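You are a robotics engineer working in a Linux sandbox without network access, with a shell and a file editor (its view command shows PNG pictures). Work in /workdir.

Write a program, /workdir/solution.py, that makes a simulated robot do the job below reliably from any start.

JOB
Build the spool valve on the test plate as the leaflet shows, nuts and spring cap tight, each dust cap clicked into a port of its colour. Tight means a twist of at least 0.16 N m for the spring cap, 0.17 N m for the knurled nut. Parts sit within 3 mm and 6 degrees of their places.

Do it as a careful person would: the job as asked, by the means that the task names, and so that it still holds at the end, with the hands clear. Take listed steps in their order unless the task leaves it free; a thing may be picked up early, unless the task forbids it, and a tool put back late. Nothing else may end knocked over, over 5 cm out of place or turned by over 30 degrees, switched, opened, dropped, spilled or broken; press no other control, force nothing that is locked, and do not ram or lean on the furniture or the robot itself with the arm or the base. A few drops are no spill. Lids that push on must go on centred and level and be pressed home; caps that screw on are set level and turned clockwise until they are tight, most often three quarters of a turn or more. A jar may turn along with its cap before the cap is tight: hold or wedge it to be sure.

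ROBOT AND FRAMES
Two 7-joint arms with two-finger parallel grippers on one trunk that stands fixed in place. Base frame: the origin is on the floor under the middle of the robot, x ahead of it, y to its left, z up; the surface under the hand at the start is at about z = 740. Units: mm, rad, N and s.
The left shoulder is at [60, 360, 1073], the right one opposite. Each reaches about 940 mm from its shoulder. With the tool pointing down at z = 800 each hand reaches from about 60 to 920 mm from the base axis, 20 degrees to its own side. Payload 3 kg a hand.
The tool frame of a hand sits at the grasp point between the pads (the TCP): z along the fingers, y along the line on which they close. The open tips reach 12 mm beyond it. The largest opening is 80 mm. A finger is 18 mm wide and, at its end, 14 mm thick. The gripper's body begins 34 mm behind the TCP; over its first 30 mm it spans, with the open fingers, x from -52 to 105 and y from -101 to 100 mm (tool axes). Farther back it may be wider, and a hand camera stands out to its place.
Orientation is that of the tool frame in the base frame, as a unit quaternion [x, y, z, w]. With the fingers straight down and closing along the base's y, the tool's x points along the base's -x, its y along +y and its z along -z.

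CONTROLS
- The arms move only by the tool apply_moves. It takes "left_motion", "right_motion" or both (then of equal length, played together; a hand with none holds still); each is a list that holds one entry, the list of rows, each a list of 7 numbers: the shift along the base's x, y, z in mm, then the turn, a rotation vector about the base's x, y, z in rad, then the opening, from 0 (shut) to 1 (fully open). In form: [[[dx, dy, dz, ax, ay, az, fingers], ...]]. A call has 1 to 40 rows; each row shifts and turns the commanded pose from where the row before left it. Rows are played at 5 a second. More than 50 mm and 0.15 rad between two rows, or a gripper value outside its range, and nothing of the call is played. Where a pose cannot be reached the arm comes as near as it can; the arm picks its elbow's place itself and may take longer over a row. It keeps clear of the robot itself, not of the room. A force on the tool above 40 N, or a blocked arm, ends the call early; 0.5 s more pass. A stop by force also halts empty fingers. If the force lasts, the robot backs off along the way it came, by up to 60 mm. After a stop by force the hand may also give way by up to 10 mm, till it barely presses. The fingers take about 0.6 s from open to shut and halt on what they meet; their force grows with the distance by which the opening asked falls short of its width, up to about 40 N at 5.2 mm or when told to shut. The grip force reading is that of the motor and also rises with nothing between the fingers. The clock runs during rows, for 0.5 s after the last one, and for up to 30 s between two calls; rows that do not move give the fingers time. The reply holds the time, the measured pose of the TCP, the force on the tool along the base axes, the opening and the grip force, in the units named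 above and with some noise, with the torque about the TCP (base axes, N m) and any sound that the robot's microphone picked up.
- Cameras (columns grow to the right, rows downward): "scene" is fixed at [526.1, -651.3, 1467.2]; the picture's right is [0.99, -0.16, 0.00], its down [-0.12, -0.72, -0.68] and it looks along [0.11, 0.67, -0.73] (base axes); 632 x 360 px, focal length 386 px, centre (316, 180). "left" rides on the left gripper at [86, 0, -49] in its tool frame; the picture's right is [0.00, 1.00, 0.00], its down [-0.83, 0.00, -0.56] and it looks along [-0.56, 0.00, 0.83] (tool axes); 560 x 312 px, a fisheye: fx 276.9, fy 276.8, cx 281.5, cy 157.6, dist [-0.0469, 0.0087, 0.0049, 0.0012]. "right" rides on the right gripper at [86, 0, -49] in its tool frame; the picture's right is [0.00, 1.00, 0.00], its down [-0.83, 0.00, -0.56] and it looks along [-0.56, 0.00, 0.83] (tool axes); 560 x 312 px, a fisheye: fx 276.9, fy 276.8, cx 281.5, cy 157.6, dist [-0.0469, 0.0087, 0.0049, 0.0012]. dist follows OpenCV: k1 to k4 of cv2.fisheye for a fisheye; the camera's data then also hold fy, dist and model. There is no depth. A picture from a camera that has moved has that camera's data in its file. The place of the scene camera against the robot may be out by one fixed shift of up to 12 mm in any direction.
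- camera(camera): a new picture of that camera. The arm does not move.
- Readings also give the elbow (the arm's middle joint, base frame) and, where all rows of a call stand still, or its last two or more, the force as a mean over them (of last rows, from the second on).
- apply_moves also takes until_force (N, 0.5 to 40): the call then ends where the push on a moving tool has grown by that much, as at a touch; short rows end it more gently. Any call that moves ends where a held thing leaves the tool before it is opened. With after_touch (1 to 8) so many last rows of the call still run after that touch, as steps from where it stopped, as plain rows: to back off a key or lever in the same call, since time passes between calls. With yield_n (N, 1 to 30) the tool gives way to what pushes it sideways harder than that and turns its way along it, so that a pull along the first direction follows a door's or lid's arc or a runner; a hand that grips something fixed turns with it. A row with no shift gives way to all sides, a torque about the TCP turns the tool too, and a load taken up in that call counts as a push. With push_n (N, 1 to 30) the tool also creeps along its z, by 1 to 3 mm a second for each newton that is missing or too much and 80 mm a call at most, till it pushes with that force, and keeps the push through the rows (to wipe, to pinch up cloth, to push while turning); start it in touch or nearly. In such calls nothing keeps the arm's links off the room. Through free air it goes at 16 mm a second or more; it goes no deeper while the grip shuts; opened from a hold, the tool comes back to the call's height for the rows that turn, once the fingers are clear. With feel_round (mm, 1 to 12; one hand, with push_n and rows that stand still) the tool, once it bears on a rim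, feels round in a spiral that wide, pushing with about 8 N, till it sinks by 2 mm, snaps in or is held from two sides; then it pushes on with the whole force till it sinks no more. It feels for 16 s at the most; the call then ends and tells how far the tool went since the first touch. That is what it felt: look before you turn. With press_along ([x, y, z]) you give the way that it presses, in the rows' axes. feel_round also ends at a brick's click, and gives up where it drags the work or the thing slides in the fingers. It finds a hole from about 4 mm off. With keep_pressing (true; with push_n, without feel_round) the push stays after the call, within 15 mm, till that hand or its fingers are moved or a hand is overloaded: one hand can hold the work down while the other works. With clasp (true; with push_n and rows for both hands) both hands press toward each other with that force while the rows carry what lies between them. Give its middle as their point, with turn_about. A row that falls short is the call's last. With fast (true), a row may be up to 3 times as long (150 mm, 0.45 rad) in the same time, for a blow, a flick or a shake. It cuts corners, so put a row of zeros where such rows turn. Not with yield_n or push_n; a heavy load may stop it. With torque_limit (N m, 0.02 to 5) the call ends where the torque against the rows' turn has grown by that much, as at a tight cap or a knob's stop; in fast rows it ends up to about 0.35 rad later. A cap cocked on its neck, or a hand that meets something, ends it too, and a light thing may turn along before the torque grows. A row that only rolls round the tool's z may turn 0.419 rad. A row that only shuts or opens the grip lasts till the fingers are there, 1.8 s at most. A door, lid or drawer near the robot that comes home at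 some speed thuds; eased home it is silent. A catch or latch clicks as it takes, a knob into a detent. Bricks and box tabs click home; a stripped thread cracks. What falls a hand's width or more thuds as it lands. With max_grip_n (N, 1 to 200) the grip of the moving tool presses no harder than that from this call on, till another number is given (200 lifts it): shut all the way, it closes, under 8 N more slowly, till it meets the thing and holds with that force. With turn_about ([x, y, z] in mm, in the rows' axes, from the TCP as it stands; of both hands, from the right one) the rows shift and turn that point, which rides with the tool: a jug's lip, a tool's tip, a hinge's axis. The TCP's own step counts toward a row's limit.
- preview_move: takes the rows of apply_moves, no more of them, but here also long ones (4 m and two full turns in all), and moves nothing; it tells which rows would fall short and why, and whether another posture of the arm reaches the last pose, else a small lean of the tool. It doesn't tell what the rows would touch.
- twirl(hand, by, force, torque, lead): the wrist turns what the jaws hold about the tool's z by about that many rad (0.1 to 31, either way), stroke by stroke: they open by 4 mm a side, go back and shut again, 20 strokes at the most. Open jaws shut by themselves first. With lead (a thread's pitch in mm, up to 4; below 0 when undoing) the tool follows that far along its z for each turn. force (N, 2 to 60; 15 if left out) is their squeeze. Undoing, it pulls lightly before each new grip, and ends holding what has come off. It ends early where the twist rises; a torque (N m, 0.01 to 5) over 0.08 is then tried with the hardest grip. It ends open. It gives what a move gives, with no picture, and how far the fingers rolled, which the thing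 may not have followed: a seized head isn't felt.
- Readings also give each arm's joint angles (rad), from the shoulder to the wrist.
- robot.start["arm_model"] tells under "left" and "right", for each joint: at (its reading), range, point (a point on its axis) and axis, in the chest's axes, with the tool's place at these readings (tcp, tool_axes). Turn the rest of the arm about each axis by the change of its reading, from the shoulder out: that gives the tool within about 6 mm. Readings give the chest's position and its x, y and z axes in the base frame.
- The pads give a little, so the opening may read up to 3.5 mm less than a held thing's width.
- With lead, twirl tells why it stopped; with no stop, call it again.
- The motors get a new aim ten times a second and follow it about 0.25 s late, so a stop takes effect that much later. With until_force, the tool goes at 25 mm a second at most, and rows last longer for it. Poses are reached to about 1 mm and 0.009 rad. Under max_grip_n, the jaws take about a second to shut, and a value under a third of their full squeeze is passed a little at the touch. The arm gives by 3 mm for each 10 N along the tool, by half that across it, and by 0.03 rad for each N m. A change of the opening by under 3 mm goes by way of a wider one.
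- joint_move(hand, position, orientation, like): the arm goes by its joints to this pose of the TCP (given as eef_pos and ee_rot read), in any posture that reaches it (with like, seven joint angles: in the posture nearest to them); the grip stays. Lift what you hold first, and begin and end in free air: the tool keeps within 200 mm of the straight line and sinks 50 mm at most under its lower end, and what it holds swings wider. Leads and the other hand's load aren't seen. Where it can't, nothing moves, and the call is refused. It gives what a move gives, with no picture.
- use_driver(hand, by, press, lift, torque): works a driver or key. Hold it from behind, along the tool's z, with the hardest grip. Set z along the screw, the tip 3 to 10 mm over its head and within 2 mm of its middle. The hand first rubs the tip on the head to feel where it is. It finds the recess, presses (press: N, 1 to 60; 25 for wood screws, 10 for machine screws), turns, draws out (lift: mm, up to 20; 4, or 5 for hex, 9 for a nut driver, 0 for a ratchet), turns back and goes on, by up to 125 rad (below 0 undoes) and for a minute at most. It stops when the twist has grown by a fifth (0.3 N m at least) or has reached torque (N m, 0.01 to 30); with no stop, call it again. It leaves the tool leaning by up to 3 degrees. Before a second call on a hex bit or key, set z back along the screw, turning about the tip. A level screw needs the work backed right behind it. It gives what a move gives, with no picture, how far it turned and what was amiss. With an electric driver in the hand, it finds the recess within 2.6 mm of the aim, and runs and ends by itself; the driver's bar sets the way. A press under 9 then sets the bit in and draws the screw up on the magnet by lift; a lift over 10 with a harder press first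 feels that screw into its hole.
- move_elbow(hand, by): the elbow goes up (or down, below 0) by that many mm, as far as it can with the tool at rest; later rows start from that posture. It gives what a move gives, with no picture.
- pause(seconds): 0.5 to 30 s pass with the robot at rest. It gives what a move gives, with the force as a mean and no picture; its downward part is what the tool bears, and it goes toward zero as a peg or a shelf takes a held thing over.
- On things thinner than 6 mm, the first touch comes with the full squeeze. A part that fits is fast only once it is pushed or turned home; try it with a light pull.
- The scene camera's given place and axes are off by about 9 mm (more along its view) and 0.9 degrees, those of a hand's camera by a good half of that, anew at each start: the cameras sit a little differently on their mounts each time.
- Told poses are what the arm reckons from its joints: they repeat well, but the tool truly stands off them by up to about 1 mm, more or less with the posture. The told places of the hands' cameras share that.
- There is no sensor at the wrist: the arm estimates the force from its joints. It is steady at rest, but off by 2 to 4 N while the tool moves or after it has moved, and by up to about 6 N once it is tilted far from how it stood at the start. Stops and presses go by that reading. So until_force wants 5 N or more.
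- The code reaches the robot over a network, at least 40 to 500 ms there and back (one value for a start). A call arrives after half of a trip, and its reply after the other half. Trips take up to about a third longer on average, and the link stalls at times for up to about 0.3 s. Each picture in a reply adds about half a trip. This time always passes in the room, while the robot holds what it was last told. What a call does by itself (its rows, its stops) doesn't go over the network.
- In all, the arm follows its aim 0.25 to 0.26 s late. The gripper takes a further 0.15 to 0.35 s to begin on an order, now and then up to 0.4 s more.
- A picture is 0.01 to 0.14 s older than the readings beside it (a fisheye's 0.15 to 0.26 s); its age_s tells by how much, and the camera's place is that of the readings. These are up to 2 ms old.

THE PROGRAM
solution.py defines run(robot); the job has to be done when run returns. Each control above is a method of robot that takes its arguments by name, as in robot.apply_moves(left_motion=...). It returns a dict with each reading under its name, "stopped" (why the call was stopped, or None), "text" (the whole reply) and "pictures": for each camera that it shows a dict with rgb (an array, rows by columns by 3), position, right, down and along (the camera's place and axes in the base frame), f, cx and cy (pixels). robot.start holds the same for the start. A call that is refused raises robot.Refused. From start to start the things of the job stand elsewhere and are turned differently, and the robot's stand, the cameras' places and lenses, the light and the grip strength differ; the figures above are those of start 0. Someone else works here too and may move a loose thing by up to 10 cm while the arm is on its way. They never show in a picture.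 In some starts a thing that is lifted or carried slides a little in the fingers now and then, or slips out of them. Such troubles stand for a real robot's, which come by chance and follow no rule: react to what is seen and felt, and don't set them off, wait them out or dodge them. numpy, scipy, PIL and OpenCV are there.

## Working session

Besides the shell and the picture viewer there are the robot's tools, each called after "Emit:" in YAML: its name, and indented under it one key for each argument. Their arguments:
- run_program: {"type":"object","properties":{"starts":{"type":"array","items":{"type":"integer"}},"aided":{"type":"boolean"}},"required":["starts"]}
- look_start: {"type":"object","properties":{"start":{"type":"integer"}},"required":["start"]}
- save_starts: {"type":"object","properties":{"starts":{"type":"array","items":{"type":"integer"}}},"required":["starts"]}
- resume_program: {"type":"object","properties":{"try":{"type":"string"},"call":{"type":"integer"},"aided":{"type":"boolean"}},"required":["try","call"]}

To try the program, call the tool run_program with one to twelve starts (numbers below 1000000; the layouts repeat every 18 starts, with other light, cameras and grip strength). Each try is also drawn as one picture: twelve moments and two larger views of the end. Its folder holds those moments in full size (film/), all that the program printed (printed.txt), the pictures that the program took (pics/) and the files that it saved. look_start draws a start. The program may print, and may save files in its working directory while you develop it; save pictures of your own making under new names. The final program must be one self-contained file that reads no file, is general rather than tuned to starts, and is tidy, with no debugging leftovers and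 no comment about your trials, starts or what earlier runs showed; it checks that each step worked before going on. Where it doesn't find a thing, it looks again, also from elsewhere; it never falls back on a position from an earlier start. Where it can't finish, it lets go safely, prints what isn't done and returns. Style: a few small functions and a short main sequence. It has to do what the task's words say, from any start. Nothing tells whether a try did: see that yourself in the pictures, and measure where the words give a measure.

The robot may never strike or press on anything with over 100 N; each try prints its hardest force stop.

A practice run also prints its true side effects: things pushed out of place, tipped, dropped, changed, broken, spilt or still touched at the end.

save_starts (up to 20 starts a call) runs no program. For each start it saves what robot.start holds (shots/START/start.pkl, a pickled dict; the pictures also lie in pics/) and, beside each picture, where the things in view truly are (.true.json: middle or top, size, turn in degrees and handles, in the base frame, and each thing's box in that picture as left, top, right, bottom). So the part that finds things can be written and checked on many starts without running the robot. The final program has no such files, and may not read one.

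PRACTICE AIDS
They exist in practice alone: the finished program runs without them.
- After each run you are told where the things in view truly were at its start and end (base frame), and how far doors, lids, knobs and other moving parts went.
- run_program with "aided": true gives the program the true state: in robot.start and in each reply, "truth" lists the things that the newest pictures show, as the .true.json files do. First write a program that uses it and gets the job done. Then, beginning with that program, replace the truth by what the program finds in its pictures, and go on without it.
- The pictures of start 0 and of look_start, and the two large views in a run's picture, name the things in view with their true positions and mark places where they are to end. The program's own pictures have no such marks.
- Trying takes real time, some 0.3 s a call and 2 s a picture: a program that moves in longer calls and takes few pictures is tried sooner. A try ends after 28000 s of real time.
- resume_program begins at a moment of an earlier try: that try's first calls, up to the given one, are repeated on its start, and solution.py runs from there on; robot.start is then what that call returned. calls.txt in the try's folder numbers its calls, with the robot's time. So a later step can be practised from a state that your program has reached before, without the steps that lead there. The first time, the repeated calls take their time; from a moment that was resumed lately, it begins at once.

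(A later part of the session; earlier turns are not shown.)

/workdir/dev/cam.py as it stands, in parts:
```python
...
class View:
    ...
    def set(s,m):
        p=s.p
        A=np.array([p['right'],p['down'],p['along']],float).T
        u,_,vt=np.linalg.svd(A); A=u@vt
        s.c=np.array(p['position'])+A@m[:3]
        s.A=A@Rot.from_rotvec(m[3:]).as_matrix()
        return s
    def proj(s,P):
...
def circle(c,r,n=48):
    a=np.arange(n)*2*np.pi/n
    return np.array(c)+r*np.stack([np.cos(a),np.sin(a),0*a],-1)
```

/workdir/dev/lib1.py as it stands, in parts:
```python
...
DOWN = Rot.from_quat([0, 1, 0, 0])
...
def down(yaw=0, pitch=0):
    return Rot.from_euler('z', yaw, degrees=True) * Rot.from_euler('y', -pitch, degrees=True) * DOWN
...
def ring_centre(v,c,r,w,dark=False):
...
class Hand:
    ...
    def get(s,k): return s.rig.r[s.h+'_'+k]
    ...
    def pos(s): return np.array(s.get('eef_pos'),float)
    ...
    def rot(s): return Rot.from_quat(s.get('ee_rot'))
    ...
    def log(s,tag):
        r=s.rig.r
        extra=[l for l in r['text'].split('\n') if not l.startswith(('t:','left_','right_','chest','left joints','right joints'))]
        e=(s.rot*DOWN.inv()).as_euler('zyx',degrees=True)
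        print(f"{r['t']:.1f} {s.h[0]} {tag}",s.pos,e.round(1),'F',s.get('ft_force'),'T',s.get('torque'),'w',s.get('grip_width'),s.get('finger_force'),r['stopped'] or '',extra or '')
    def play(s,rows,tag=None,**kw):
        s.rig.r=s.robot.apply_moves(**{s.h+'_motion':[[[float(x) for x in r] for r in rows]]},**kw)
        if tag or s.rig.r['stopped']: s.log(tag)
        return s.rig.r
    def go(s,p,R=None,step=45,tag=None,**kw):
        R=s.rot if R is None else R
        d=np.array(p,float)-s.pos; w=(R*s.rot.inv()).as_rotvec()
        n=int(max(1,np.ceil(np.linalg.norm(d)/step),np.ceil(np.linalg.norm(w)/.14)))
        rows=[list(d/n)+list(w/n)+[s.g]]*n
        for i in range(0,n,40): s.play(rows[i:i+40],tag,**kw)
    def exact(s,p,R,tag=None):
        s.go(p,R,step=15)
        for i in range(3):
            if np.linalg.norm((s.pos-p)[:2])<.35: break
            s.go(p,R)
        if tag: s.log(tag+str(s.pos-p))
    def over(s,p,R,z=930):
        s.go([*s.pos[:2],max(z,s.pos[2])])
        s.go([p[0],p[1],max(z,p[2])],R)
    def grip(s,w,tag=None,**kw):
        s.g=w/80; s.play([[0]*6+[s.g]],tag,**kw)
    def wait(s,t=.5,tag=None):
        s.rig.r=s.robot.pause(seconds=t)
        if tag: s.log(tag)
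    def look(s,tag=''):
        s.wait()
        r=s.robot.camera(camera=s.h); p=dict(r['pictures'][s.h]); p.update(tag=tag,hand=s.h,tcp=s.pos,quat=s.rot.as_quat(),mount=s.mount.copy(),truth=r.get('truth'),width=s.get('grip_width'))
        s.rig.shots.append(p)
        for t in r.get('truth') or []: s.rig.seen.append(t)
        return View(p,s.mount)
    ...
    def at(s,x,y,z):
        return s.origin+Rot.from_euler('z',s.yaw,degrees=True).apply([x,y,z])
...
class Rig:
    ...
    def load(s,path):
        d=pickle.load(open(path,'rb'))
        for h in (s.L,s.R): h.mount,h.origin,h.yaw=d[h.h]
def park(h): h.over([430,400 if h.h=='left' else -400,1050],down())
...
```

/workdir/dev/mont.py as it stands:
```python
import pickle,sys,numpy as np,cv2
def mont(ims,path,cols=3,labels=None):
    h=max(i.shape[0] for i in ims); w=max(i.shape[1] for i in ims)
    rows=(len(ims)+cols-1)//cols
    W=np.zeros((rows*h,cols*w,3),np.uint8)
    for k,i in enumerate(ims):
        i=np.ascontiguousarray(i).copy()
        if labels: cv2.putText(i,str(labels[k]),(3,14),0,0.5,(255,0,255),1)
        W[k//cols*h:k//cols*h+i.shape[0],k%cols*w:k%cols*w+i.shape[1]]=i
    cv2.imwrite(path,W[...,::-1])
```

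View /workdir/pics/o.png

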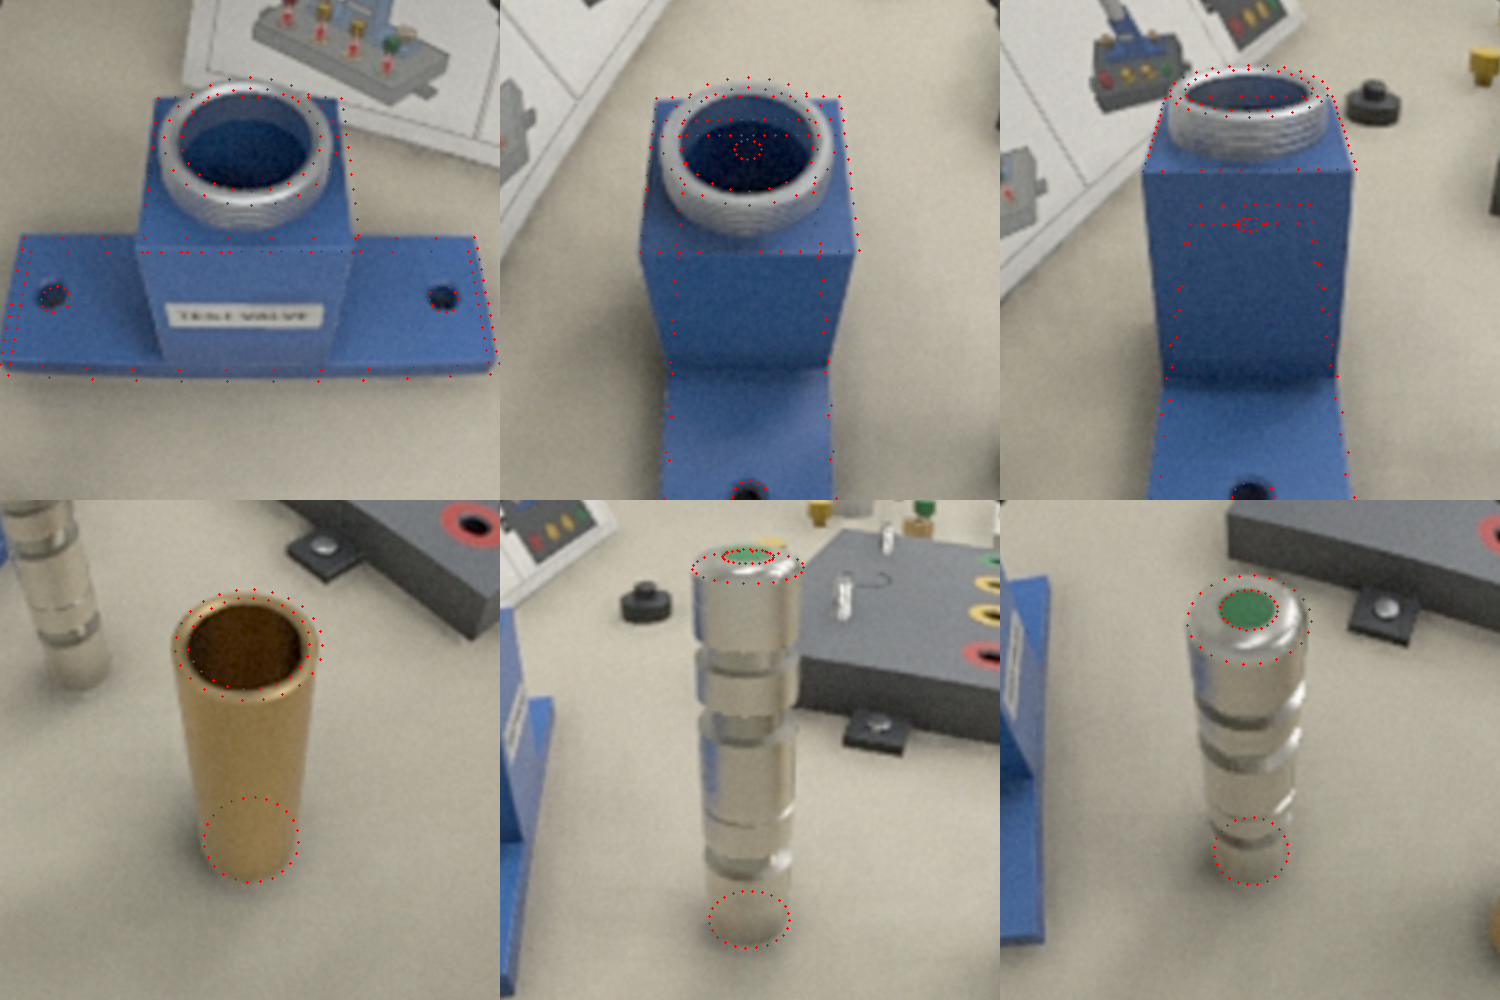

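View /workdir/pics/m0.png

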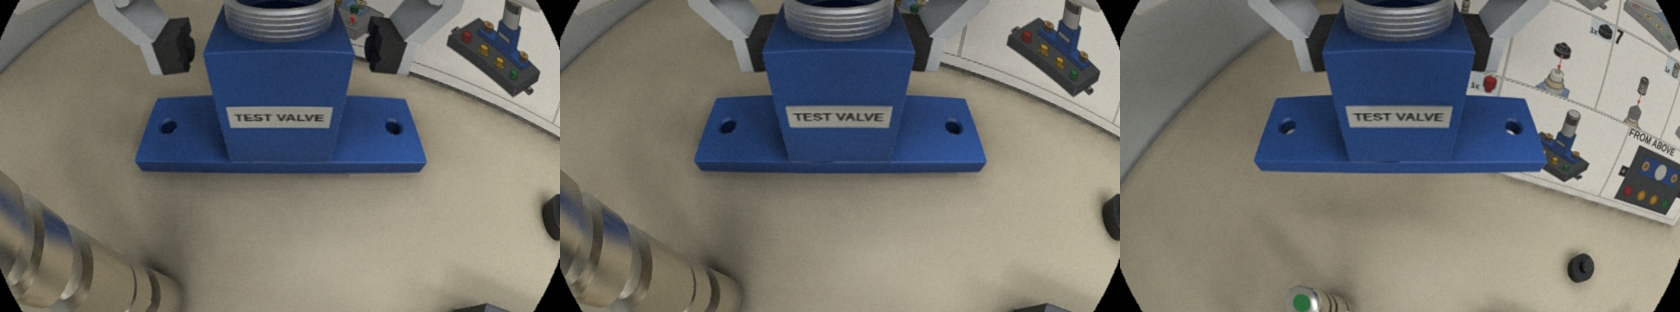

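```bash
cd /workdir; cat > dev/fit1.py <<'EOF'
def cyl(r, z0, z1, x=0, y=0): return ('cyl', np.array([x, y, (z0 + z1) / 2]), np.array([r, r, (z1 - z0) / 2]))
def box(x0, x1, y0, y1, z0, z1): return ('box', np.array([x0 + x1, y0 + y1, z0 + z1]) / 2, np.array([x1 - x0, y1 - y0, z1 - z0]) / 2)
SOLIDS = dict(
    body=[box(-22, 22, -72, 72, 0, 8), box(-22, 22, -22, 22, 8, 68), cyl(17.7, 68, 77.5)],
    nut=[cyl(12.2, 4, 16), cyl(9, 0, 4)],
    sleeve=[cyl(13.8, 0.5, 87.5)],
    spool=[cyl(11, 1, 98.5)],
    seat=[cyl(14.4, 0, 11), cyl(6.3, 11, 18.5)],
    spring=[cyl(9.9, 0.5, 25.7)],
    cap=[cyl(21, 0, 45), cyl(21.7, 45, 67.5)],
    plug=[cyl(9.7, 9, 22), cyl(5.7, 0, 9)])
MARKS = dict(body=[(0, 58, 8, 4.3), (0, -58, 8, 4.3), (0, 0, 78, 14.5)], nut=[(0, 0, 16, 4.2)], sleeve=[(0, 0, 88, 11.5)],
             spool=[(0, 0, 100, 5)], spring=[(0, 0, 26, 7)])
class Thing:
    def __init__(s, kind, pos, rot=Rot.identity(), solids=None):
        s.kind, s.pos, s.rot = kind, np.array(pos, float), rot
        s.solids = solids or SOLIDS[kind]
    def world(s, P): return np.asarray(P, float) @ s.rot.as_matrix().T + s.pos
    def local(s, P): return (P - s.pos) @ s.rot.as_matrix()
    def distance(s, P):
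        Q = s.local(P); best = np.inf
        for form, mid, half in s.solids:
            d = np.abs(Q - mid)
            d = d - half if form == 'box' else np.stack([np.hypot(d[..., 0], d[..., 1]), d[..., 2]], -1) - half[1:]
            best = np.minimum(best, np.linalg.norm(np.maximum(d, 0), axis=-1) + np.minimum(d.max(-1), 0))
        return best
    def outline(s, eye, others=()):
        e = s.local(eye); pts, tan = [], []
        def line(a, b):
            n = int(np.clip(np.linalg.norm(b - a) / 2, 2, 20)); pts.append(a + np.outer((np.arange(n) + .5) / n, b - a)); tan.append(np.tile((b - a) / np.linalg.norm(b - a), (n, 1)))
        def ring(c, r):
            P = circle([0, 0, 0], 1, int(np.clip(3 * r, 20, 48))); pts.append(c + r * P); tan.append(np.cross([0, 0, 1], P))
        for form, mid, half in s.solids:
            up = np.array([0, 0, half[2]])
            if form == 'cyl':
                ring(mid + up, half[0]); ring(mid - up, half[0])
                d = e - mid; b = np.arccos(min(1, half[0] / np.hypot(d[0], d[1])))
                for a in np.arctan2(d[1], d[0]) + np.array([b, -b]):
                    p = mid + half[0] * np.array([np.cos(a), np.sin(a), 0]); line(p - up, p + up)
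            else:
                for k in range(3):
                    for u in ((1, 1), (1, -1), (-1, 1), (-1, -1)):
                        line(mid + half * np.insert(u, k, -1), mid + half * np.insert(u, k, 1))
        for *c, r in MARKS.get(s.kind, []): ring(np.array(c), r)
        P = s.world(np.vstack(pts)); T = s.rot.apply(np.vstack(tan))
        d = eye - P; d /= np.linalg.norm(d, axis=1, keepdims=True)
        ray = P[:, None] + d[:, None] * np.r_[0.7, 1.5:30:1.5, 30:120:4][:, None]
        ok = s.distance(ray).min(1) > -0.15
        for o in others: ok &= o.distance(ray).min(1) > 1.0
        return P[ok], T[ok]
def fingers(pos, rot, width):
    w = width / 2
    return Thing('hand', pos, rot, [b for s in (1, -1) for b in (box(-9, 9, *sorted([s * w, s * (w + 14)]), -7, 12), box(-11, 11, *sorted([s * (w + 8), s * (w + 27)]), -36, -7))])
def slopes(v, blur):
    if not hasattr(v, 'grad'): v.grad = {}
    if blur not in v.grad:
        im = np.log(v.rgb.astype(np.float32) + 12) @ np.array([[.33, .33, .33], [1, -1, 0], [.5, .5, -1]], np.float32).T
        im = cv2.GaussianBlur(im, (0, 0), blur)
        v.grad[blur] = [cv2.Sobel(im, -1, *o, ksize=1) * blur for o in ((1, 0), (0, 1))]
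    return v.grad[blur]
def fit(thing, views, moves, others=(), blurs=(2, 1.2, 0.8)):
    """moves: rows of (shift, turn) at one standard deviation."""
    rng = np.random.default_rng(0); moves = np.array(moves, float); k = len(moves)
    t = Thing(thing.kind, thing.pos, thing.rot); cov = np.eye(k)
    for blur in blurs:
        pivot = t.world(t.solids[0][1]); sets = []
        for v in views:
            P, T = t.outline(v.c, list(others) + v.blockers); uv = v.proj(P); T = v.proj(P + T * .1) - uv
            ok = (uv > 4).all(1) & (uv < np.array(v.rgb.shape[1::-1]) - 5).all(1)
            N = T[ok][:, ::-1] * [1, -1]; sets.append((v, P[ok] - pivot, N / np.linalg.norm(N, axis=1, keepdims=True)))
        sets = [q for q in sets if len(q[1]) > 5]; mean = np.zeros(k)
        if not sets: return t, 0
        for it in range(6):
            X = rng.multivariate_normal(mean, cov, 60 * k + (200 if it == 0 else 0)); X[0] = mean; D = X @ moves
            M = Rot.from_rotvec(D[:, 3:]).as_matrix(); score = []
            for v, P, N in sets:
                uv = v.proj(P @ M.transpose(0, 2, 1) + (pivot + D[:, :3])[:, None]).astype(np.float32)
                gx, gy = (cv2.remap(g, uv, None, cv2.INTER_LINEAR) for g in slopes(v, blur))
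                g = np.linalg.norm(gx * N[:, :1] + gy * N[:, 1:], axis=2); score.append(g / (g + 0.15))
            score = np.hstack(score).mean(1); top = X[np.argsort(-score)[:8 * k]]
            cov = 0.7 * (top - mean).T @ (top - mean) / len(top) + 0.3 * np.cov(top.T) if it else np.cov(top.T) + .02 * cov; mean = top[:4 * k].mean(0)
        D = mean @ moves; R = Rot.from_rotvec(D[3:])
        t.pos = pivot + D[:3] + R.apply(t.pos - pivot); t.rot = R * t.rot
        cov = cov * 2 + np.eye(k) * (0.25 * blur / np.maximum(np.linalg.norm(moves * [1, 1, 1, 25, 25, 25], axis=1), .25 * blur)) ** 2
    return t, score.max()
def slide(s, yaw=0): return [[s, 0, 0, 0, 0, 0], [0, s, 0, 0, 0, 0]] + ([[0, 0, 0, 0, 0, yaw]] if yaw else [])
def in_hand_moves(R, x=2, z=3, tilt=.05, y=.4):
    A = R.as_matrix().T
    return [np.r_[A[0] * x, 0, 0, 0], np.r_[A[2] * z, 0, 0, 0], np.r_[A[1] * y, 0, 0, 0], np.r_[0, 0, 0, A[1] * tilt]]
def as_view(p, m=None):
    v = View(p, p['mount'] if m is None else m); v.blockers = [fingers(p['tcp'], Rot.from_quat(p['quat']), p.get('width', 80))]; return v
def overlay(v, t, half=60, k=3):
    P, _ = t.outline(v.c, v.blockers); uv = v.proj(P); u = np.round((uv.max(0) + uv.min(0)) / 2); half = max(half, np.ptp(uv, axis=0).max() * .6); k = 180 / half
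    M = np.array([[k, 0, -k * (u[0] - half)], [0, k, -k * (u[1] - half)]], float)
    im = cv2.warpAffine(v.rgb, M, (360, 360), flags=cv2.INTER_CUBIC); im = (255 * (im / 255) ** .7).astype(np.uint8)
    for p in uv @ M[:, :2].T + M[:, 2]: cv2.circle(im, tuple(np.round(p).astype(int).tolist()), 1, (255, 0, 255), -1)
    return im[::-1, ::-1]
EOF
cat > dev/t1.py <<'EOF'
import sys,time; sys.path.insert(0,'dev')
from cam import *; from mont import mont
exec(open('dev/fit1.py').read())
np.set_printoptions(precision=2,suppress=True,linewidth=160)
S=pickle.load(open('runs/004_start0/shots.pkl','rb')); C=pickle.load(open('runs/006_start0/cal.pkl','rb'))
ims=[]
for kind,c,ids in (('nut',(461,-223),(4,5,6)),('spring',(463,-40),(7,8,9)),('plug',(686,-380),(10,11)),('cap',(717,-289),(12,13)),('seat',(765,2),(14,)),('sleeve',(547,187),(24,25)),('spool',(635,191),(26,27)),('body',(733,188),(28,29,30,31,32))):
    for i in ids:
        v=as_view(S[i],C[S[i]['hand']][0]); t0=time.time()
        t,sc=fit(Thing(kind,[c[0]+4,c[1]-3,740.6],Rot.from_euler('z',25,degrees=True)),[v],slide(5,.1*(kind=='body')))
        print(kind,t.pos[:2]-c,t.rot.as_rotvec(degrees=True)[2].round(1),round(sc,2),round(time.time()-t0,2))
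S=pickle.load(open('runs/006_start0/shots.pkl','rb'))[-3:]
for p in S:
    v=as_view(p); R=Rot.from_quat(p['quat'])
    t,sc=fit(Thing('body',p['tcp']-[0,0,60],Rot.from_euler('z',29,degrees=True)),[v],in_hand_moves(R)+[[0,0,0,0,0,.02]])
    print(p['tag'],R.inv().apply(t.pos-p['tcp']),t.rot.as_euler('zyx',degrees=True),sc)
EOF
python3 dev/t1.py
```

```text
nut [-0.79  0.1 ] 25.0 0.57 0.07
nut [-0.13 -0.34] 25.0 0.56 0.04
nut [-0.82 -0.34] 25.0 0.64 0.05
spring [-1.1  -0.62] 25.0 0.47 0.05
spring [0.3  0.55] 25.0 0.44 0.05
spring [3.65 0.99] 25.0 0.5 0.04
plug [-0.12  0.07] 25.0 0.72 0.04
plug [-0.46  0.05] 25.0 0.66 0.04
cap [-1.14 -0.77] 25.0 0.35 0.07
cap [-0.75 -1.05] 25.0 0.31 0.07
seat [-0.68 -0.72] 25.0 0.61 0.05
sleeve [-0.36  0.81] 25.0 0.61 0.06
sleeve [0.18 0.66] 25.0 0.62 0.06
spool [ 0.62 -1.22] 25.0 0.46 0.04
spool [0.62 0.38] 25.0 0.43 0.04
body [0.24 0.98] 28.6 0.65 0.17
body [0.02 0.59] 28.4 0.6 0.17
body [-0.88  0.63] 28.6 0.61 0.19
body [-0.37  0.49] 28.7 0.6 0.25
body [-0.29  0.33] 28.4 0.6 0.22
pre [-0.43  1.21 59.41] [28.56 -0.8   0.45] 0.6063662771396646
held [-0.43  1.28 58.83] [28.67 -0.45  0.25] 0.6054714851726957
lifted [-0.04  1.15 59.17] [28.73 -0.35  0.2 ] 0.5870413039932117
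```

```bash
cd /workdir; cat > dev/t2.py <<'EOF'
import sys,time; sys.path.insert(0,'dev')
from cam import *; from mont import mont
exec(open('dev/fit1.py').read()); exec(open('dev/lib1.py').read())
S=pickle.load(open('runs/006_start0/shots.pkl','rb')); C=pickle.load(open('runs/006_start0/cal.pkl','rb'))
M=np.array([[-70,75,0],[-70,25,0],[-70,-25,0],[-70,-75,0],[0,0,0.]])
for h,ids in (('right',range(0,7)),('left',range(7,14))):
    m,o,yaw=C[h]; obs=[]; V=[as_view(S[i],m) for i in ids]
    for v in V:
        for k,q in enumerate(M):
            obs.append((v,k,ring_centre(v,o+Rot.from_euler('z',yaw,degrees=True).apply(q),13.4,3,k==4)))
    for mode in range(4):
        def res(x):
            m=x[:6]*[1,1,1,.01,.01,.01]
            E=Rot.from_rotvec([x[10]*.01,x[11]*.01,0]).as_matrix() if mode in(1,3) else np.eye(3)
            for v in V:
                v.set(m); v.A=E@v.A; v.c=v.p['tcp']+E@(v.c-v.p['tcp'])
            Rp=Rot.from_rotvec([x[12]*.01*(mode>1),x[13]*.01*(mode>1),np.radians(x[9])])
            return np.concatenate([v.proj(x[6:9]+Rp.apply(M[k]))-uv for v,k,uv in obs]+[x[:6]*[.03,.03,.03,.2,.2,.2],x[10:]*.2])
        f=least_squares(res,np.r_[np.zeros(6),o,yaw,0,0,0,0]); res(f.x)
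        v=V[1].set(f.x[:6]*[1,1,1,.01,.01,.01]); R=Rot.from_quat(v.p['quat'])
        print(h,mode,f.x,round(f.fun[:-10].std(),3),'tips',v.proj(v.p['tcp']+R.apply([[9,40,12],[9,-40,12]])).ravel())
    v=V[1]
    im=cv2.resize(v.rgb[220:312,120:440],None,fx=5,fy=5,interpolation=cv2.INTER_NEAREST)
    cv2.imwrite(f'pics/f_{h}.png',im[...,::-1])
a=[cv2.imread(f'pics/f_{h}.png') for h in ('right','left')]; cv2.imwrite('pics/o.png',(255*(np.vstack(a)/255)**.6).astype(np.uint8))
EOF
python3 dev/t2.py
```

```text
right 0 [ -2.57   0.29  -0.16  -0.5    0.57  -0.64 650.53 -30.37 765.65  -0.13   0.     0.     0.     0.  ] 0.129 tips [394.2  234.48 180.57 234.15]
right 1 [ -2.23   0.44  -0.17  -0.43   0.41  -0.78 650.6  -30.1  765.69  -0.12   0.22  -0.06   0.     0.  ] 0.124 tips [393.76 234.53 180.06 233.72]
right 2 [ -2.56   0.26  -0.17  -0.52   0.57  -0.6  650.52 -30.39 765.71  -0.16  -0.     0.     0.03  -0.1 ] 0.129 tips [394.2  234.46 180.62 234.22]
right 3 [ -1.4    0.42  -0.22  -0.42   0.     0.02 650.63 -29.92 765.78  -0.61   0.71  -0.12   0.74  -0.16] 0.108 tips [393.46 233.87 179.78 234.39]
left 0 [ -1.24   1.2   -3.06   0.06   1.87  -0.1  650.81 -29.03 766.04   0.09   0.     0.     0.     0.  ] 0.169 tips [382.43 232.1  173.53 232.41]
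left 1 [ -0.9    1.42  -3.12   0.16   1.71  -0.26 650.97 -28.75 766.1    0.12   0.22  -0.14   0.     0.  ] 0.163 tips [381.93 232.   173.06 231.82]
left 2 [ -1.27   1.18  -3.06   0.05   1.88  -0.43 650.8  -28.91 766.03   0.25  -0.    -0.    -0.21   0.01] 0.166 tips [382.21 232.47 173.34 232.11]
left 3 [ -0.78   1.47  -3.15   0.17   1.65  -0.12 651.01 -28.74 766.17   0.04   0.28  -0.17   0.12  -0.07] 0.163 tips [381.89 231.8  173.04 231.85]
```

View /workdir/pics/o.png

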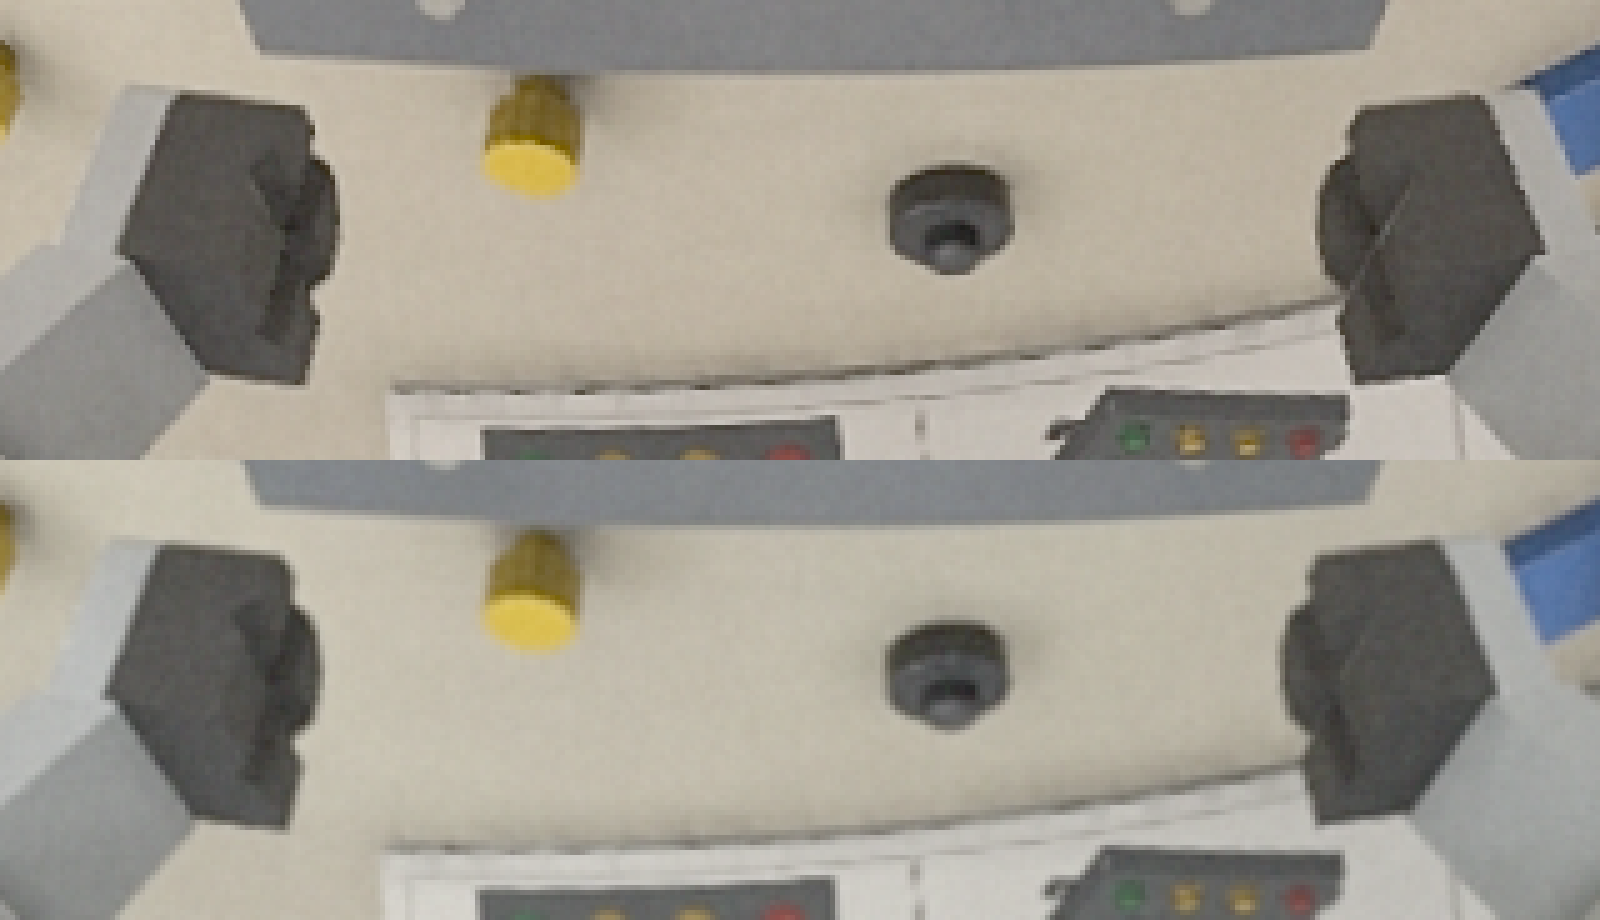

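```bash
cd /workdir; cat >> dev/fit1.py <<'EOF'
SOLIDS['plate']=[box(-97.4,37.4,-104.7,104.7,-25,0)]
MARKS['plate']=[(-70,y,0,13.45) for y in (75,25,-25,-75)]
EOF
cat > dev/lib2.py <<'EOF'
GRIP=dict(body=60,nut=15.5,sleeve=85,spool=100,seat=13.5,spring=22,cap=62,plug=22)
WIDE=dict(body=44,nut=25,sleeve=28,spool=22,seat=29,spring=20,cap=44,plug=20)
def zrot(a): return Rot.from_euler('z',a,degrees=True)
def see(h,tag):
    v=h.look(tag); v.blockers=[fingers(h.pos,h.rot,h.get('grip_width'))]; return v
def fetch(h,kind,xy,yaw,tyaw=0,force=200):
    t=Thing(kind,[*xy,h.origin[2]-25],zrot(tyaw)); R=down(yaw); z=GRIP[kind]; top=max(m[2]+hf[2] for f,m,hf in t.solids)
    h.grip(80); h.over(t.pos+[0,0,top+50],R,960); h.go(t.pos+[0,0,top+50],R)
    v=see(h,kind); t,sc=fit(t,[v],slide(2,.03*(kind=='body'))); print(kind,t.pos,sc)
    if kind=='body': R=t.rot*DOWN
    h.grip(min(80,WIDE[kind]+24)); h.exact(t.pos+[0,0,z],R,'at '+kind)
    h.grip(0,'shut',max_grip_n=force); v=see(h,kind+' held'); t,sc=fit(t,[v],slide(1,.01*(kind=='body')))
    h.held=Thing(kind,h.rot.inv().apply(t.pos-h.pos),h.rot.inv()*t.rot); print('in hand',h.held.pos,sc)
    h.go([*h.pos[:2],t.pos[2]+z+190 if kind!='body' else 940]); h.log('lifted')
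def carried(h): return Thing(h.held.kind,h.pos+h.rot.apply(h.held.pos),h.rot*h.held.rot)
def hover(h,xyz,yaw,others=()):
    R=down(h.yaw+yaw) if h.held.kind!='body' else zrot(h.yaw+yaw)*h.held.rot.inv()
    p=h.at(*xyz)-R.apply(h.held.pos); h.over(p,R,940); h.go(p,R,step=25); h.exact(p,R)
    v=see(h,h.held.kind+' hover'); c=carried(h)
    t,sc=fit(c,[v],in_hand_moves(h.rot,1,1,.02)); print('in hand now',h.rot.inv().apply(t.pos-h.pos),(t.rot*c.rot.inv()).as_rotvec(degrees=True),sc)
    pl,sc=fit(Thing('plate',h.origin,zrot(h.yaw)),[v],slide(1),[c]+[Thing(k,h.at(*q),zrot(h.yaw)) for k,q in others]); print('plate',pl.pos-h.origin,sc)
    p=p+pl.pos-h.origin; h.exact(p,R,'hover'); return p,R
def lower(h,dz,f=8,tag='lower'):
    n=int(np.ceil(dz/4)); r=h.play([[0,0,-dz/n,0,0,0,h.g]]*n,tag,until_force=f); print('  foot',carried(h).pos-h.origin); return r
EOF
cat > dev/e5.py <<'EOF'
def main(g):
    L,R=g.L,g.R; g.load('/workdir/runs/006_start0/cal.pkl'); L.g=0
    L.held=Thing('body',[-.4,1.2,59.5],L.rot.inv()*zrot(28.7))
    hover(L,[0,0,26],0); lower(L,30); see(L,'body down')
    L.grip(70,'open'); L.go(L.pos+[0,0,80]); see(L,'body set'); park(L)
    fetch(R,'nut',[461,-223],30)
    hover(R,[0,-58,26],-90,[('body',[0,0,0])]); lower(R,20); see(R,'nut down')
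    R.wait(1,'rest')
EOF
cat dev/cam.py dev/lib1.py dev/fit1.py dev/lib2.py dev/e5.py > solution.py; tail -2 runs/006_start0/calls.txt
```

```text
95 103.7 s pause
96 103.7 s camera
```

Emit:
resume_program:
  try: "006_start0"
  call: 96
  aided: true

```text
start 0: the program ran to its end; ended at 154 s after 49 calls; force stops 0; side effects: sv nut1 is still touched; picture: runs/007_start0/film.png
truly, at the start (base frame, mm): valve body middle [733.0, 188.0, 779.0], turned 119.0 degrees; bronze sleeve middle [547.0, 187.0, 784.0], turned 90.0 degrees; passed spool middle [635.0, 191.0, 790.0], turned -74.0 degrees; spring seat middle [765.0, 2.0, 750.0], turned 171.0 degrees; coil spring middle [463.0, -40.0, 753.0], turned -114.0 degrees; spring cap middle [717.0, -289.0, 775.0], turned -52.0 degrees; knurled nut middle [647.0, -223.0, 748.0], turned 160.0 degrees; knurled nut middle [461.0, -223.0, 748.0], turned 9.0 degrees; red dust cap middle [686.0, -380.0, 751.0], turned -99.0 degrees; yellow dust cap middle [724.0, -87.0, 751.0], turned -162.0 degrees; yellow dust cap middle [728.0, -226.0, 751.0], turned 34.0 degrees; green dust cap middle [649.0, -286.0, 751.0], turned -171.0 degrees; plug holder middle [561.0, -305.0, 750.0], turned -90.0 degrees; leaflet middle [934.0, 65.0, 873.0], turned -80.0 degrees
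truly, at the end (base frame, mm): valve body middle [650.0, -30.0, 804.0], turned 90.0 degrees; bronze sleeve middle [547.0, 187.0, 784.0], turned 90.0 degrees; passed spool middle [635.0, 191.0, 790.0], turned -74.0 degrees; spring seat middle [765.0, 2.0, 750.0], turned 171.0 degrees; coil spring middle [463.0, -40.0, 753.0], turned -114.0 degrees; spring cap middle [717.0, -289.0, 775.0], turned -52.0 degrees; knurled nut middle [647.0, -223.0, 748.0], turned 160.0 degrees; knurled nut middle [651.0, -88.0, 790.0], turned -107.0 degrees; red dust cap middle [686.0, -380.0, 751.0], turned -99.0 degrees; yellow dust cap middle [724.0, -87.0, 751.0], turned -162.0 degrees; yellow dust cap middle [728.0, -226.0, 751.0], turned 34.0 degrees; green dust cap middle [649.0, -286.0, 751.0], turned -171.0 degrees; plug holder middle [561.0, -305.0, 750.0], turned -90.0 degrees; leaflet middle [934.0, 65.0, 873.0], turned -80.0 degrees
in hand now [ 0.21  1.2  58.53] [ 0.01 -1.16 -0.  ] 0.5802201243843751
plate [0.09 0.68 0.  ] 0.6861310474571166
112.8 l hover[ 0.67  0.19 -0.54] [651.2 -29.6 851. ] [0.3 0.1 0.2] F [-0.3, 0.7, -4.4] T [-0.07, -0.06, 0.16] w 43.9 40.0  
115.2 l lower [651.5 -30.  824.9] [ 0.2 -0.1 -0.1] F [-1.2, 1.4, -3.7] T [-0.23, -0.05, 0.12] w 43.9 40.1 stopped in row 8 (left hand): the force on the tool changed by as much as was asked; the commanded pose now lies on the row's line, as far along as the tool got ["stopped in row 8 (left hand): the force on the tool changed by as much as was asked; the commanded pose now lies on the row's line, as far along as the tool got"]
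  foot [ 1.21  0.46 -0.64]
117.6 l open [651.  -29.8 825.1] [ 0.2 -0.1 -0.1] F [-0.4, 0.8, -1.2] T [-0.15, -0.03, 0.17] w 70.0 0.0  
nut [ 460.04 -223.58  740.68] 0.6134830837372556
133.9 r at nut[ 0.16  0.18 -0.08] [ 460.2 -223.4  756.1] [29.9  0.  -0. ] F [1.8, -1.8, -0.2] T [0.23, 0.25, 0.22] w 49.0 0.1  
135.3 r shut [ 460.3 -223.6  756.2] [29.9  0.  -0. ] F [2.6, -1.9, 0.4] T [0.07, 0.25, 0.14] w 23.8 39.6  
in hand [-0.02 -0.01 15.52] 0.6765034488362993
138.1 r lifted [ 460.6 -223.2  946.1] [29.9  0.  -0. ] F [3.0, -0.8, -3.2] T [-0.03, 0.34, -0.05] w 23.8 39.7  
in hand now [-0.6   0.1  18.35] [ 1.32 -0.   -0.  ] 0.35968336571466825
plate [0.32 0.32 0.  ] 0.5947749162115563
150.2 r hover[-0.23 -0.13  0.2 ] [650.2 -88.4 807.4] [-90.6  -0.2   0.2] F [3.3, -1.2, -0.2] T [0.1, 0.35, 0.11] w 23.8 39.9  
151.7 r lower [651.  -87.9 799. ] [-90.6  -0.1   0.2] F [1.4, -2.7, -0.8] T [0.12, 0.11, 0.1] w 23.6 40.3 stopped in row 5 (right hand): the force on the tool changed by as much as was asked; the commanded pose now lies on the row's line, as far along as the tool got ["stopped in row 5 (right hand): the force on the tool changed by as much as was asked; the commanded pose now lies on the row's line, as far along as the tool got"]
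  foot [  0.46 -57.24  17.8 ]
154.4 r rest [651.  -87.9 799. ] [-90.6  -0.1   0.2] F [1.5, -2.6, -1.1] T [0.19, 0.2, 0.1] w 23.6 39.3
```

```bash
cd /workdir; cat > dev/show.py <<'EOF'
import sys; sys.path.insert(0,'dev')
from mont import *
import glob
run=glob.glob(f'runs/{sys.argv[1]}*')[0]
S=pickle.load(open(run+'/shots.pkl','rb'))
ids=eval(sys.argv[2]) if len(sys.argv)>2 else range(len(S))
ids=[i%len(S) for i in ids]
mont([S[i]['rgb'][::-1,::-1] for i in ids],'pics/m0.png',int(sys.argv[3]) if len(sys.argv)>3 else 3,[f"{i} {S[i].get('tag','')}" for i in ids])
EOF
python3 dev/show.py 007 "[0,1,2,4,5,6]"; tail -1 runs/007_start0/calls.txt
```

```text
145 154.4 s pause
```

View /workdir/pics/m0.png

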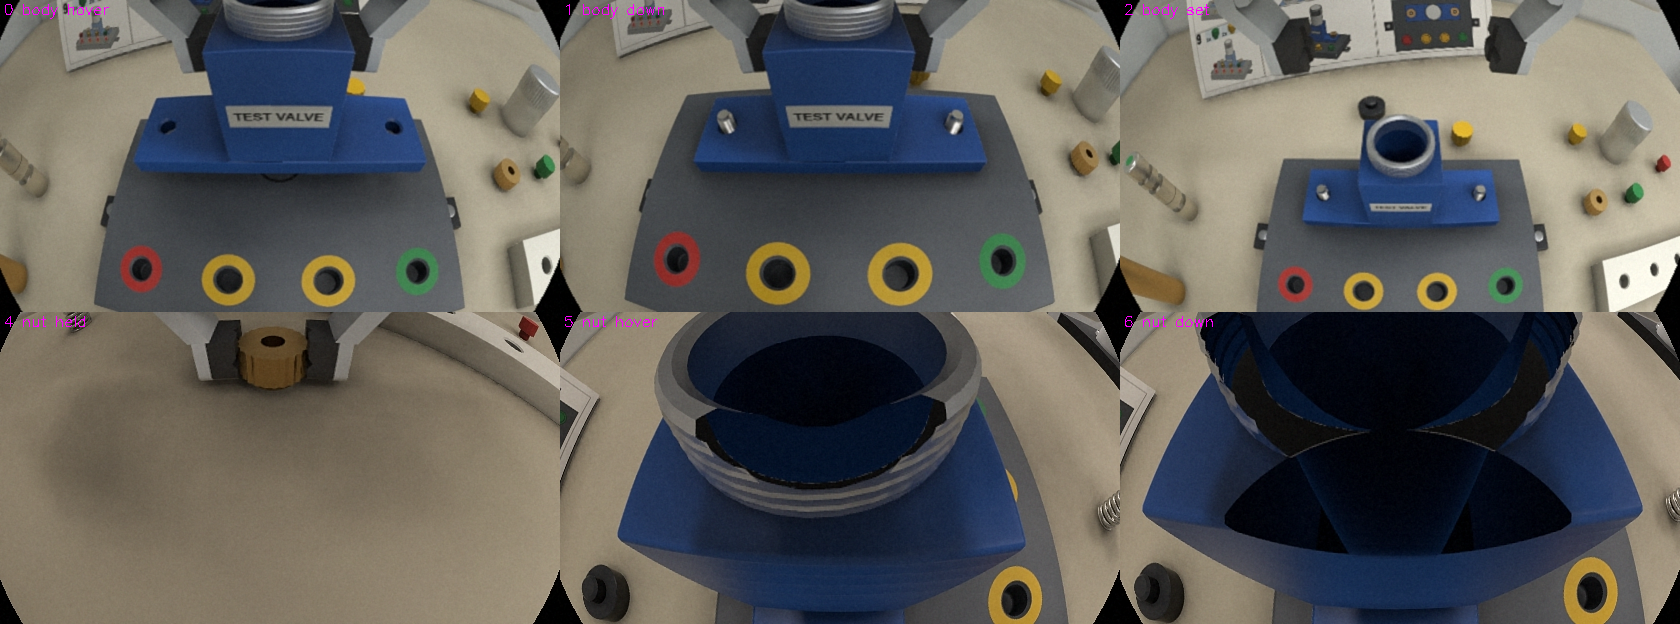

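```bash
cd /workdir; sed -i "s/r\['stopped'\] or '',extra or '')/extra and [e[:150].replace('the commanded pose now lies on the row','') for e in extra] or '')/" dev/lib1.py; cat > dev/e6.py <<'EOF'
def tr(g,name):
    r=g.robot.camera(camera='scene'); print([(t['centre'],t['yaw'],t['tilt']) for t in r['truth'] if t['name']==name])
def main(g):
    L,R=g.L,g.R; g.load('/workdir/runs/006_start0/cal.pkl'); R.g=0
    R.play([[0,0,0,0,0,0,0]]*8,'push',push_n=6); tr(g,'knurled nut')
    R.play([[0,0,0,0,0,-.1,0]]*4,'turn',push_n=6,torque_limit=.3); tr(g,'knurled nut')
    for i in range(6):
        R.grip(33); R.play([[0,0,0,0,0,.4,R.g]]*2,'back'); R.grip(0)
        R.play([[0,0,0,0,0,-.2,0]]*4,'turn',push_n=4,torque_limit=.3); tr(g,'knurled nut')
    R.grip(33); R.play([[0,0,0,0,0,.3,R.g]]*2,'back')
    g.r=g.robot.twirl(hand='right',by=.4,force=15,lead=1.25); R.log('twirl'); print(g.r['text']); tr(g,'knurled nut')
EOF
cat dev/cam.py dev/lib1.py dev/fit1.py dev/lib2.py dev/e6.py > solution.py
```

```text
(no output)
```

Emit:
resume_program:
  try: "007_start0"
  call: 145
  aided: true

```text
start 0: the program ran to its end; ended at 213 s after 38 calls; force stops 1, the hardest at 40 N; side effects: sv body is still touched; picture: runs/008_start0/film.png
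truly, at the start (base frame, mm): valve body middle [733.0, 188.0, 779.0], turned 119.0 degrees; bronze sleeve middle [547.0, 187.0, 784.0], turned 90.0 degrees; passed spool middle [635.0, 191.0, 790.0], turned -74.0 degrees; spring seat middle [765.0, 2.0, 750.0], turned 171.0 degrees; coil spring middle [463.0, -40.0, 753.0], turned -114.0 degrees; spring cap middle [717.0, -289.0, 775.0], turned -52.0 degrees; knurled nut middle [647.0, -223.0, 748.0], turned 160.0 degrees; knurled nut middle [461.0, -223.0, 748.0], turned 9.0 degrees; red dust cap middle [686.0, -380.0, 751.0], turned -99.0 degrees; yellow dust cap middle [724.0, -87.0, 751.0], turned -162.0 degrees; yellow dust cap middle [728.0, -226.0, 751.0], turned 34.0 degrees; green dust cap middle [649.0, -286.0, 751.0], turned -171.0 degrees; plug holder middle [561.0, -305.0, 750.0], turned -90.0 degrees; leaflet middle [934.0, 65.0, 873.0], turned -80.0 degrees
truly, at the end (base frame, mm): valve body middle [650.0, -29.0, 804.0], turned 90.0 degrees; bronze sleeve middle [547.0, 187.0, 784.0], turned 90.0 degrees; passed spool middle [635.0, 191.0, 790.0], turned -74.0 degrees; spring seat middle [765.0, 2.0, 750.0], turned 171.0 degrees; coil spring middle [463.0, -40.0, 753.0], turned -114.0 degrees; spring cap middle [717.0, -289.0, 775.0], turned -52.0 degrees; knurled nut middle [647.0, -223.0, 748.0], turned 160.0 degrees; knurled nut middle [651.0, -88.0, 789.0], turned -43.0 degrees; red dust cap middle [686.0, -380.0, 751.0], turned -99.0 degrees; yellow dust cap middle [724.0, -87.0, 751.0], turned -162.0 degrees; yellow dust cap middle [728.0, -226.0, 751.0], turned 34.0 degrees; green dust cap middle [649.0, -286.0, 751.0], turned -171.0 degrees; plug holder middle [561.0, -305.0, 750.0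], turned -90.0 degrees; leaflet middle [934.0, 65.0, 873.0], turned -80.0 degrees
 w 24.2 39.9 
[([647.0, -223.0, 748.0], 160.0, 0), ([651.0, -88.0, 790.0], 93.0, 0)]
176.8 r back [649.7 -87.7 790.2] [-67.   -0.1   0.1] F [2.2, -0.9, 1.7] T [-0.12, 0.27, 0.11] w 33.2 0.1 
179.3 r turn [651.  -87.5 790.4] [-113.7   -0.3    0. ] F [3.5, -1.3, 3.1] T [-0.14, 0.39, 0.14] w 23.9 40.1 
[([647.0, -223.0, 748.0], 160.0, 0), ([651.0, -88.0, 790.0], 48.0, 0)]
181.5 r back [650.5 -87.3 788.1] [-67.3  -0.2   0.1] F [3.2, -0.1, 0.1] T [0.11, 0.28, -0.13] w 32.9 0.1 
184.0 r turn [651.1 -87.7 787.8] [-113.4   -0.2   -0.1] F [-1.3, -1.1, 3.2] T [-0.05, 0.05, 0.09] w 24.2 39.8 
[([647.0, -223.0, 748.0], 160.0, 0), ([651.0, -88.0, 790.0], 2.0, 0)]
186.7 r back [650.3 -87.4 787.4] [-67.3   0.1   0.1] F [0.7, 0.0, 4.4] T [0.03, 0.24, 0.14] w 33.2 0.1 
189.2 r turn [651.2 -87.5 787.1] [-112.8    0.    -0. ] F [-1.2, -0.6, 4.7] T [-0.04, 0.17, -0.04] w 24.0 40.0 
[([647.0, -223.0, 748.0], 160.0, 0), ([651.0, -88.0, 789.0], -43.0, 0)]
191.8 r back [651.  -87.1 787.2] [-103.2   -0.1    0.1] F [1.8, -0.2, 0.6] T [-0.01, 0.18, 0.14] w 33.1 0.0 ['stops so far: 1, the hardest at 40 N', 'stopped in row 2 (right hand): the force on the tool passed its limit at 40 N (the readings are from after the stop); the commanded pose is now the me']
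213.2 r twirl [651.4 -87.4 805.1] [-42.1  -0.5   0.8] F [5.4, -1.8, -1.1] T [-0.24, 0.37, -0.1] w 79.9 0.1 ['stops so far: 1, the hardest at 40 N', 'stopped: the force on the tool changed by as much as was asked; the commanded pose is now the measured one', 'fingers rolled: 0.0', 'strokes: 0']
t: 213.2
left_eef_pos: [429.7, 399.9, 1050.7]
left_ee_rot: [0.0, 1.0, 0.002, 0.0]
left_ft_force: [-0.5, 0.4, -1.4]
left_torque: [-0.08, -0.06, 0.06]
left_grip_width: 70.0
left_finger_force: 0.0
left_joint angles: [0.232, -0.552, -0.325, 2.641, -0.199, 1.038, 0.058]
left_elbow: [-29.9, 407.9, 1383.0]
right_eef_pos: [651.4, -87.4, 805.1]
right_ee_rot: [0.359, 0.933, 0.008, 0.002]
right_ft_force: [5.4, -1.8, -1.1]
right_torque: [-0.24, 0.37, -0.1]
right_grip_width: 79.9
right_finger_force: 0.1
right_joint angles: [0.674, 0.7, -0.257, 1.808, 0.284, 0.654, 0.986]
right_elbow: [280.1, -211.1, 1263.2]
chest position: [0.0, 0.1, 1073.1]
chest axes: [[1.0, 0.0, -0.0001], [0.0, 1.0, 0.0], [0.0001, 0.0, 1.0]]
stops so far: 1, the hardest at 40 N
stopped: the force on the tool changed by as much as was asked; the commanded pose is now the measured one
fingers rolled: 0.0
strokes: 0
[([647.0, -223.0, 748.0], 160.0, 0), ([651.0, -88.0, 789.0], -43.0, 0)]
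```

```bash
cd /workdir; head -24 runs/008_start0/printed.txt
```

```text
156.5 r push [650.9 -87.9 798.8] [-90.6  -0.1   0.2] F [2.3, -2.4, 3.8] T [0.0, 0.27, 0.17] w 23.6 40.0 
[([647.0, -223.0, 748.0], 160.0, 0), ([651.0, -88.0, 790.0], -107.0, 0)]
158.0 r turn [650.8 -87.9 798.7] [-113.3   -0.2    0.4] F [-1.4, -1.1, 5.6] T [-0.11, 0.21, -0.02] w 23.6 40.3 
[([647.0, -223.0, 748.0], 160.0, 0), ([651.0, -88.0, 790.0], -129.0, 0)]
161.2 r back [650.2 -88.5 796.2] [-67.6  -0.1   0.1] F [0.0, -0.8, -0.2] T [0.14, 0.24, 0.09] w 32.6 0.1 
163.7 r turn [650.9 -88.  795.9] [-113.3   -0.3    0. ] F [-0.3, -0.8, 5.0] T [-0.16, -0.01, 0.16] w 24.2 40.6 
[([647.0, -223.0, 748.0], 160.0, 0), ([651.0, -88.0, 790.0], -175.0, 0)]
166.8 r back [649.9 -88.1 794.3] [-67.3  -0.3  -0. ] F [2.4, -0.3, -0.5] T [-0.03, 0.34, 0.12] w 33.2 0.1 
169.3 r turn [650.9 -87.9 794.2] [-113.6   -0.3    0. ] F [2.2, -2.0, 5.3] T [0.09, 0.27, -0.09] w 23.8 40.6 
[([647.0, -223.0, 748.0], 160.0, 0), ([651.0, -88.0, 790.0], 139.0, 0)]
171.6 r back [650.  -87.6 793. ] [-67.2  -0.3  -0. ] F [2.0, -0.4, 0.9] T [-0.01, 0.27, 0.0] w 32.8 0.1 
174.2 r turn [650.9 -87.4 792.9] [-113.6   -0.1   -0.1] F [-0.3, 0.1, 5.1] T [0.06, 0.17, 0.03] w 24.2 39.9 
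[([647.0, -223.0, 748.0], 160.0, 0), ([651.0, -88.0, 790.0], 93.0, 0)]
176.8 r back [649.7 -87.7 790.2] [-67.   -0.1   0.1] F [2.2, -0.9, 1.7] T [-0.12, 0.27, 0.11] w 33.2 0.1 
179.3 r turn [651.  -87.5 790.4] [-113.7   -0.3    0. ] F [3.5, -1.3, 3.1] T [-0.14, 0.39, 0.14] w 23.9 40.1 
[([647.0, -223.0, 748.0], 160.0, 0), ([651.0, -88.0, 790.0], 48.0, 0)]
181.5 r back [650.5 -87.3 788.1] [-67.3  -0.2   0.1] F [3.2, -0.1, 0.1] T [0.11, 0.28, -0.13] w 32.9 0.1 
184.0 r turn [651.1 -87.7 787.8] [-113.4   -0.2   -0.1] F [-1.3, -1.1, 3.2] T [-0.05, 0.05, 0.09] w 24.2 39.8 
[([647.0, -223.0, 748.0], 160.0, 0), ([651.0, -88.0, 790.0], 2.0, 0)]
186.7 r back [650.3 -87.4 787.4] [-67.3   0.1   0.1] F [0.7, 0.0, 4.4] T [0.03, 0.24, 0.14] w 33.2 0.1 
189.2 r turn [651.2 -87.5 787.1] [-112.8    0.    -0. ] F [-1.2, -0.6, 4.7] T [-0.04, 0.17, -0.04] w 24.0 40.0 
[([647.0, -223.0, 748.0], 160.0, 0), ([651.0, -88.0, 789.0], -43.0, 0)]
191.8 r back [651.  -87.1 787.2] [-103.2   -0.1    0.1] F [1.8, -0.2, 0.6] T [-0.01, 0.18, 0.14] w 33.1 0.0 ['stops so far: 1, the hardest at 40 N', 'stopped in row 2 (right hand): the force on the tool passed its limit at 40 N (the readings are from after the stop); the commanded pose is now the me']
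213.2 r twirl [651.4 -87.4 805.1] [-42.1  -0.5   0.8] F [5.4, -1.8, -1.1] T [-0.24, 0.37, -0.1] w 79.9 0.1 ['stops so far: 1, the hardest at 40 N', 'stopped: the force on the tool changed by as much as was asked; the commanded pose is now the measured one', 'fingers rolled: 0.0', 'strokes: 0']
```

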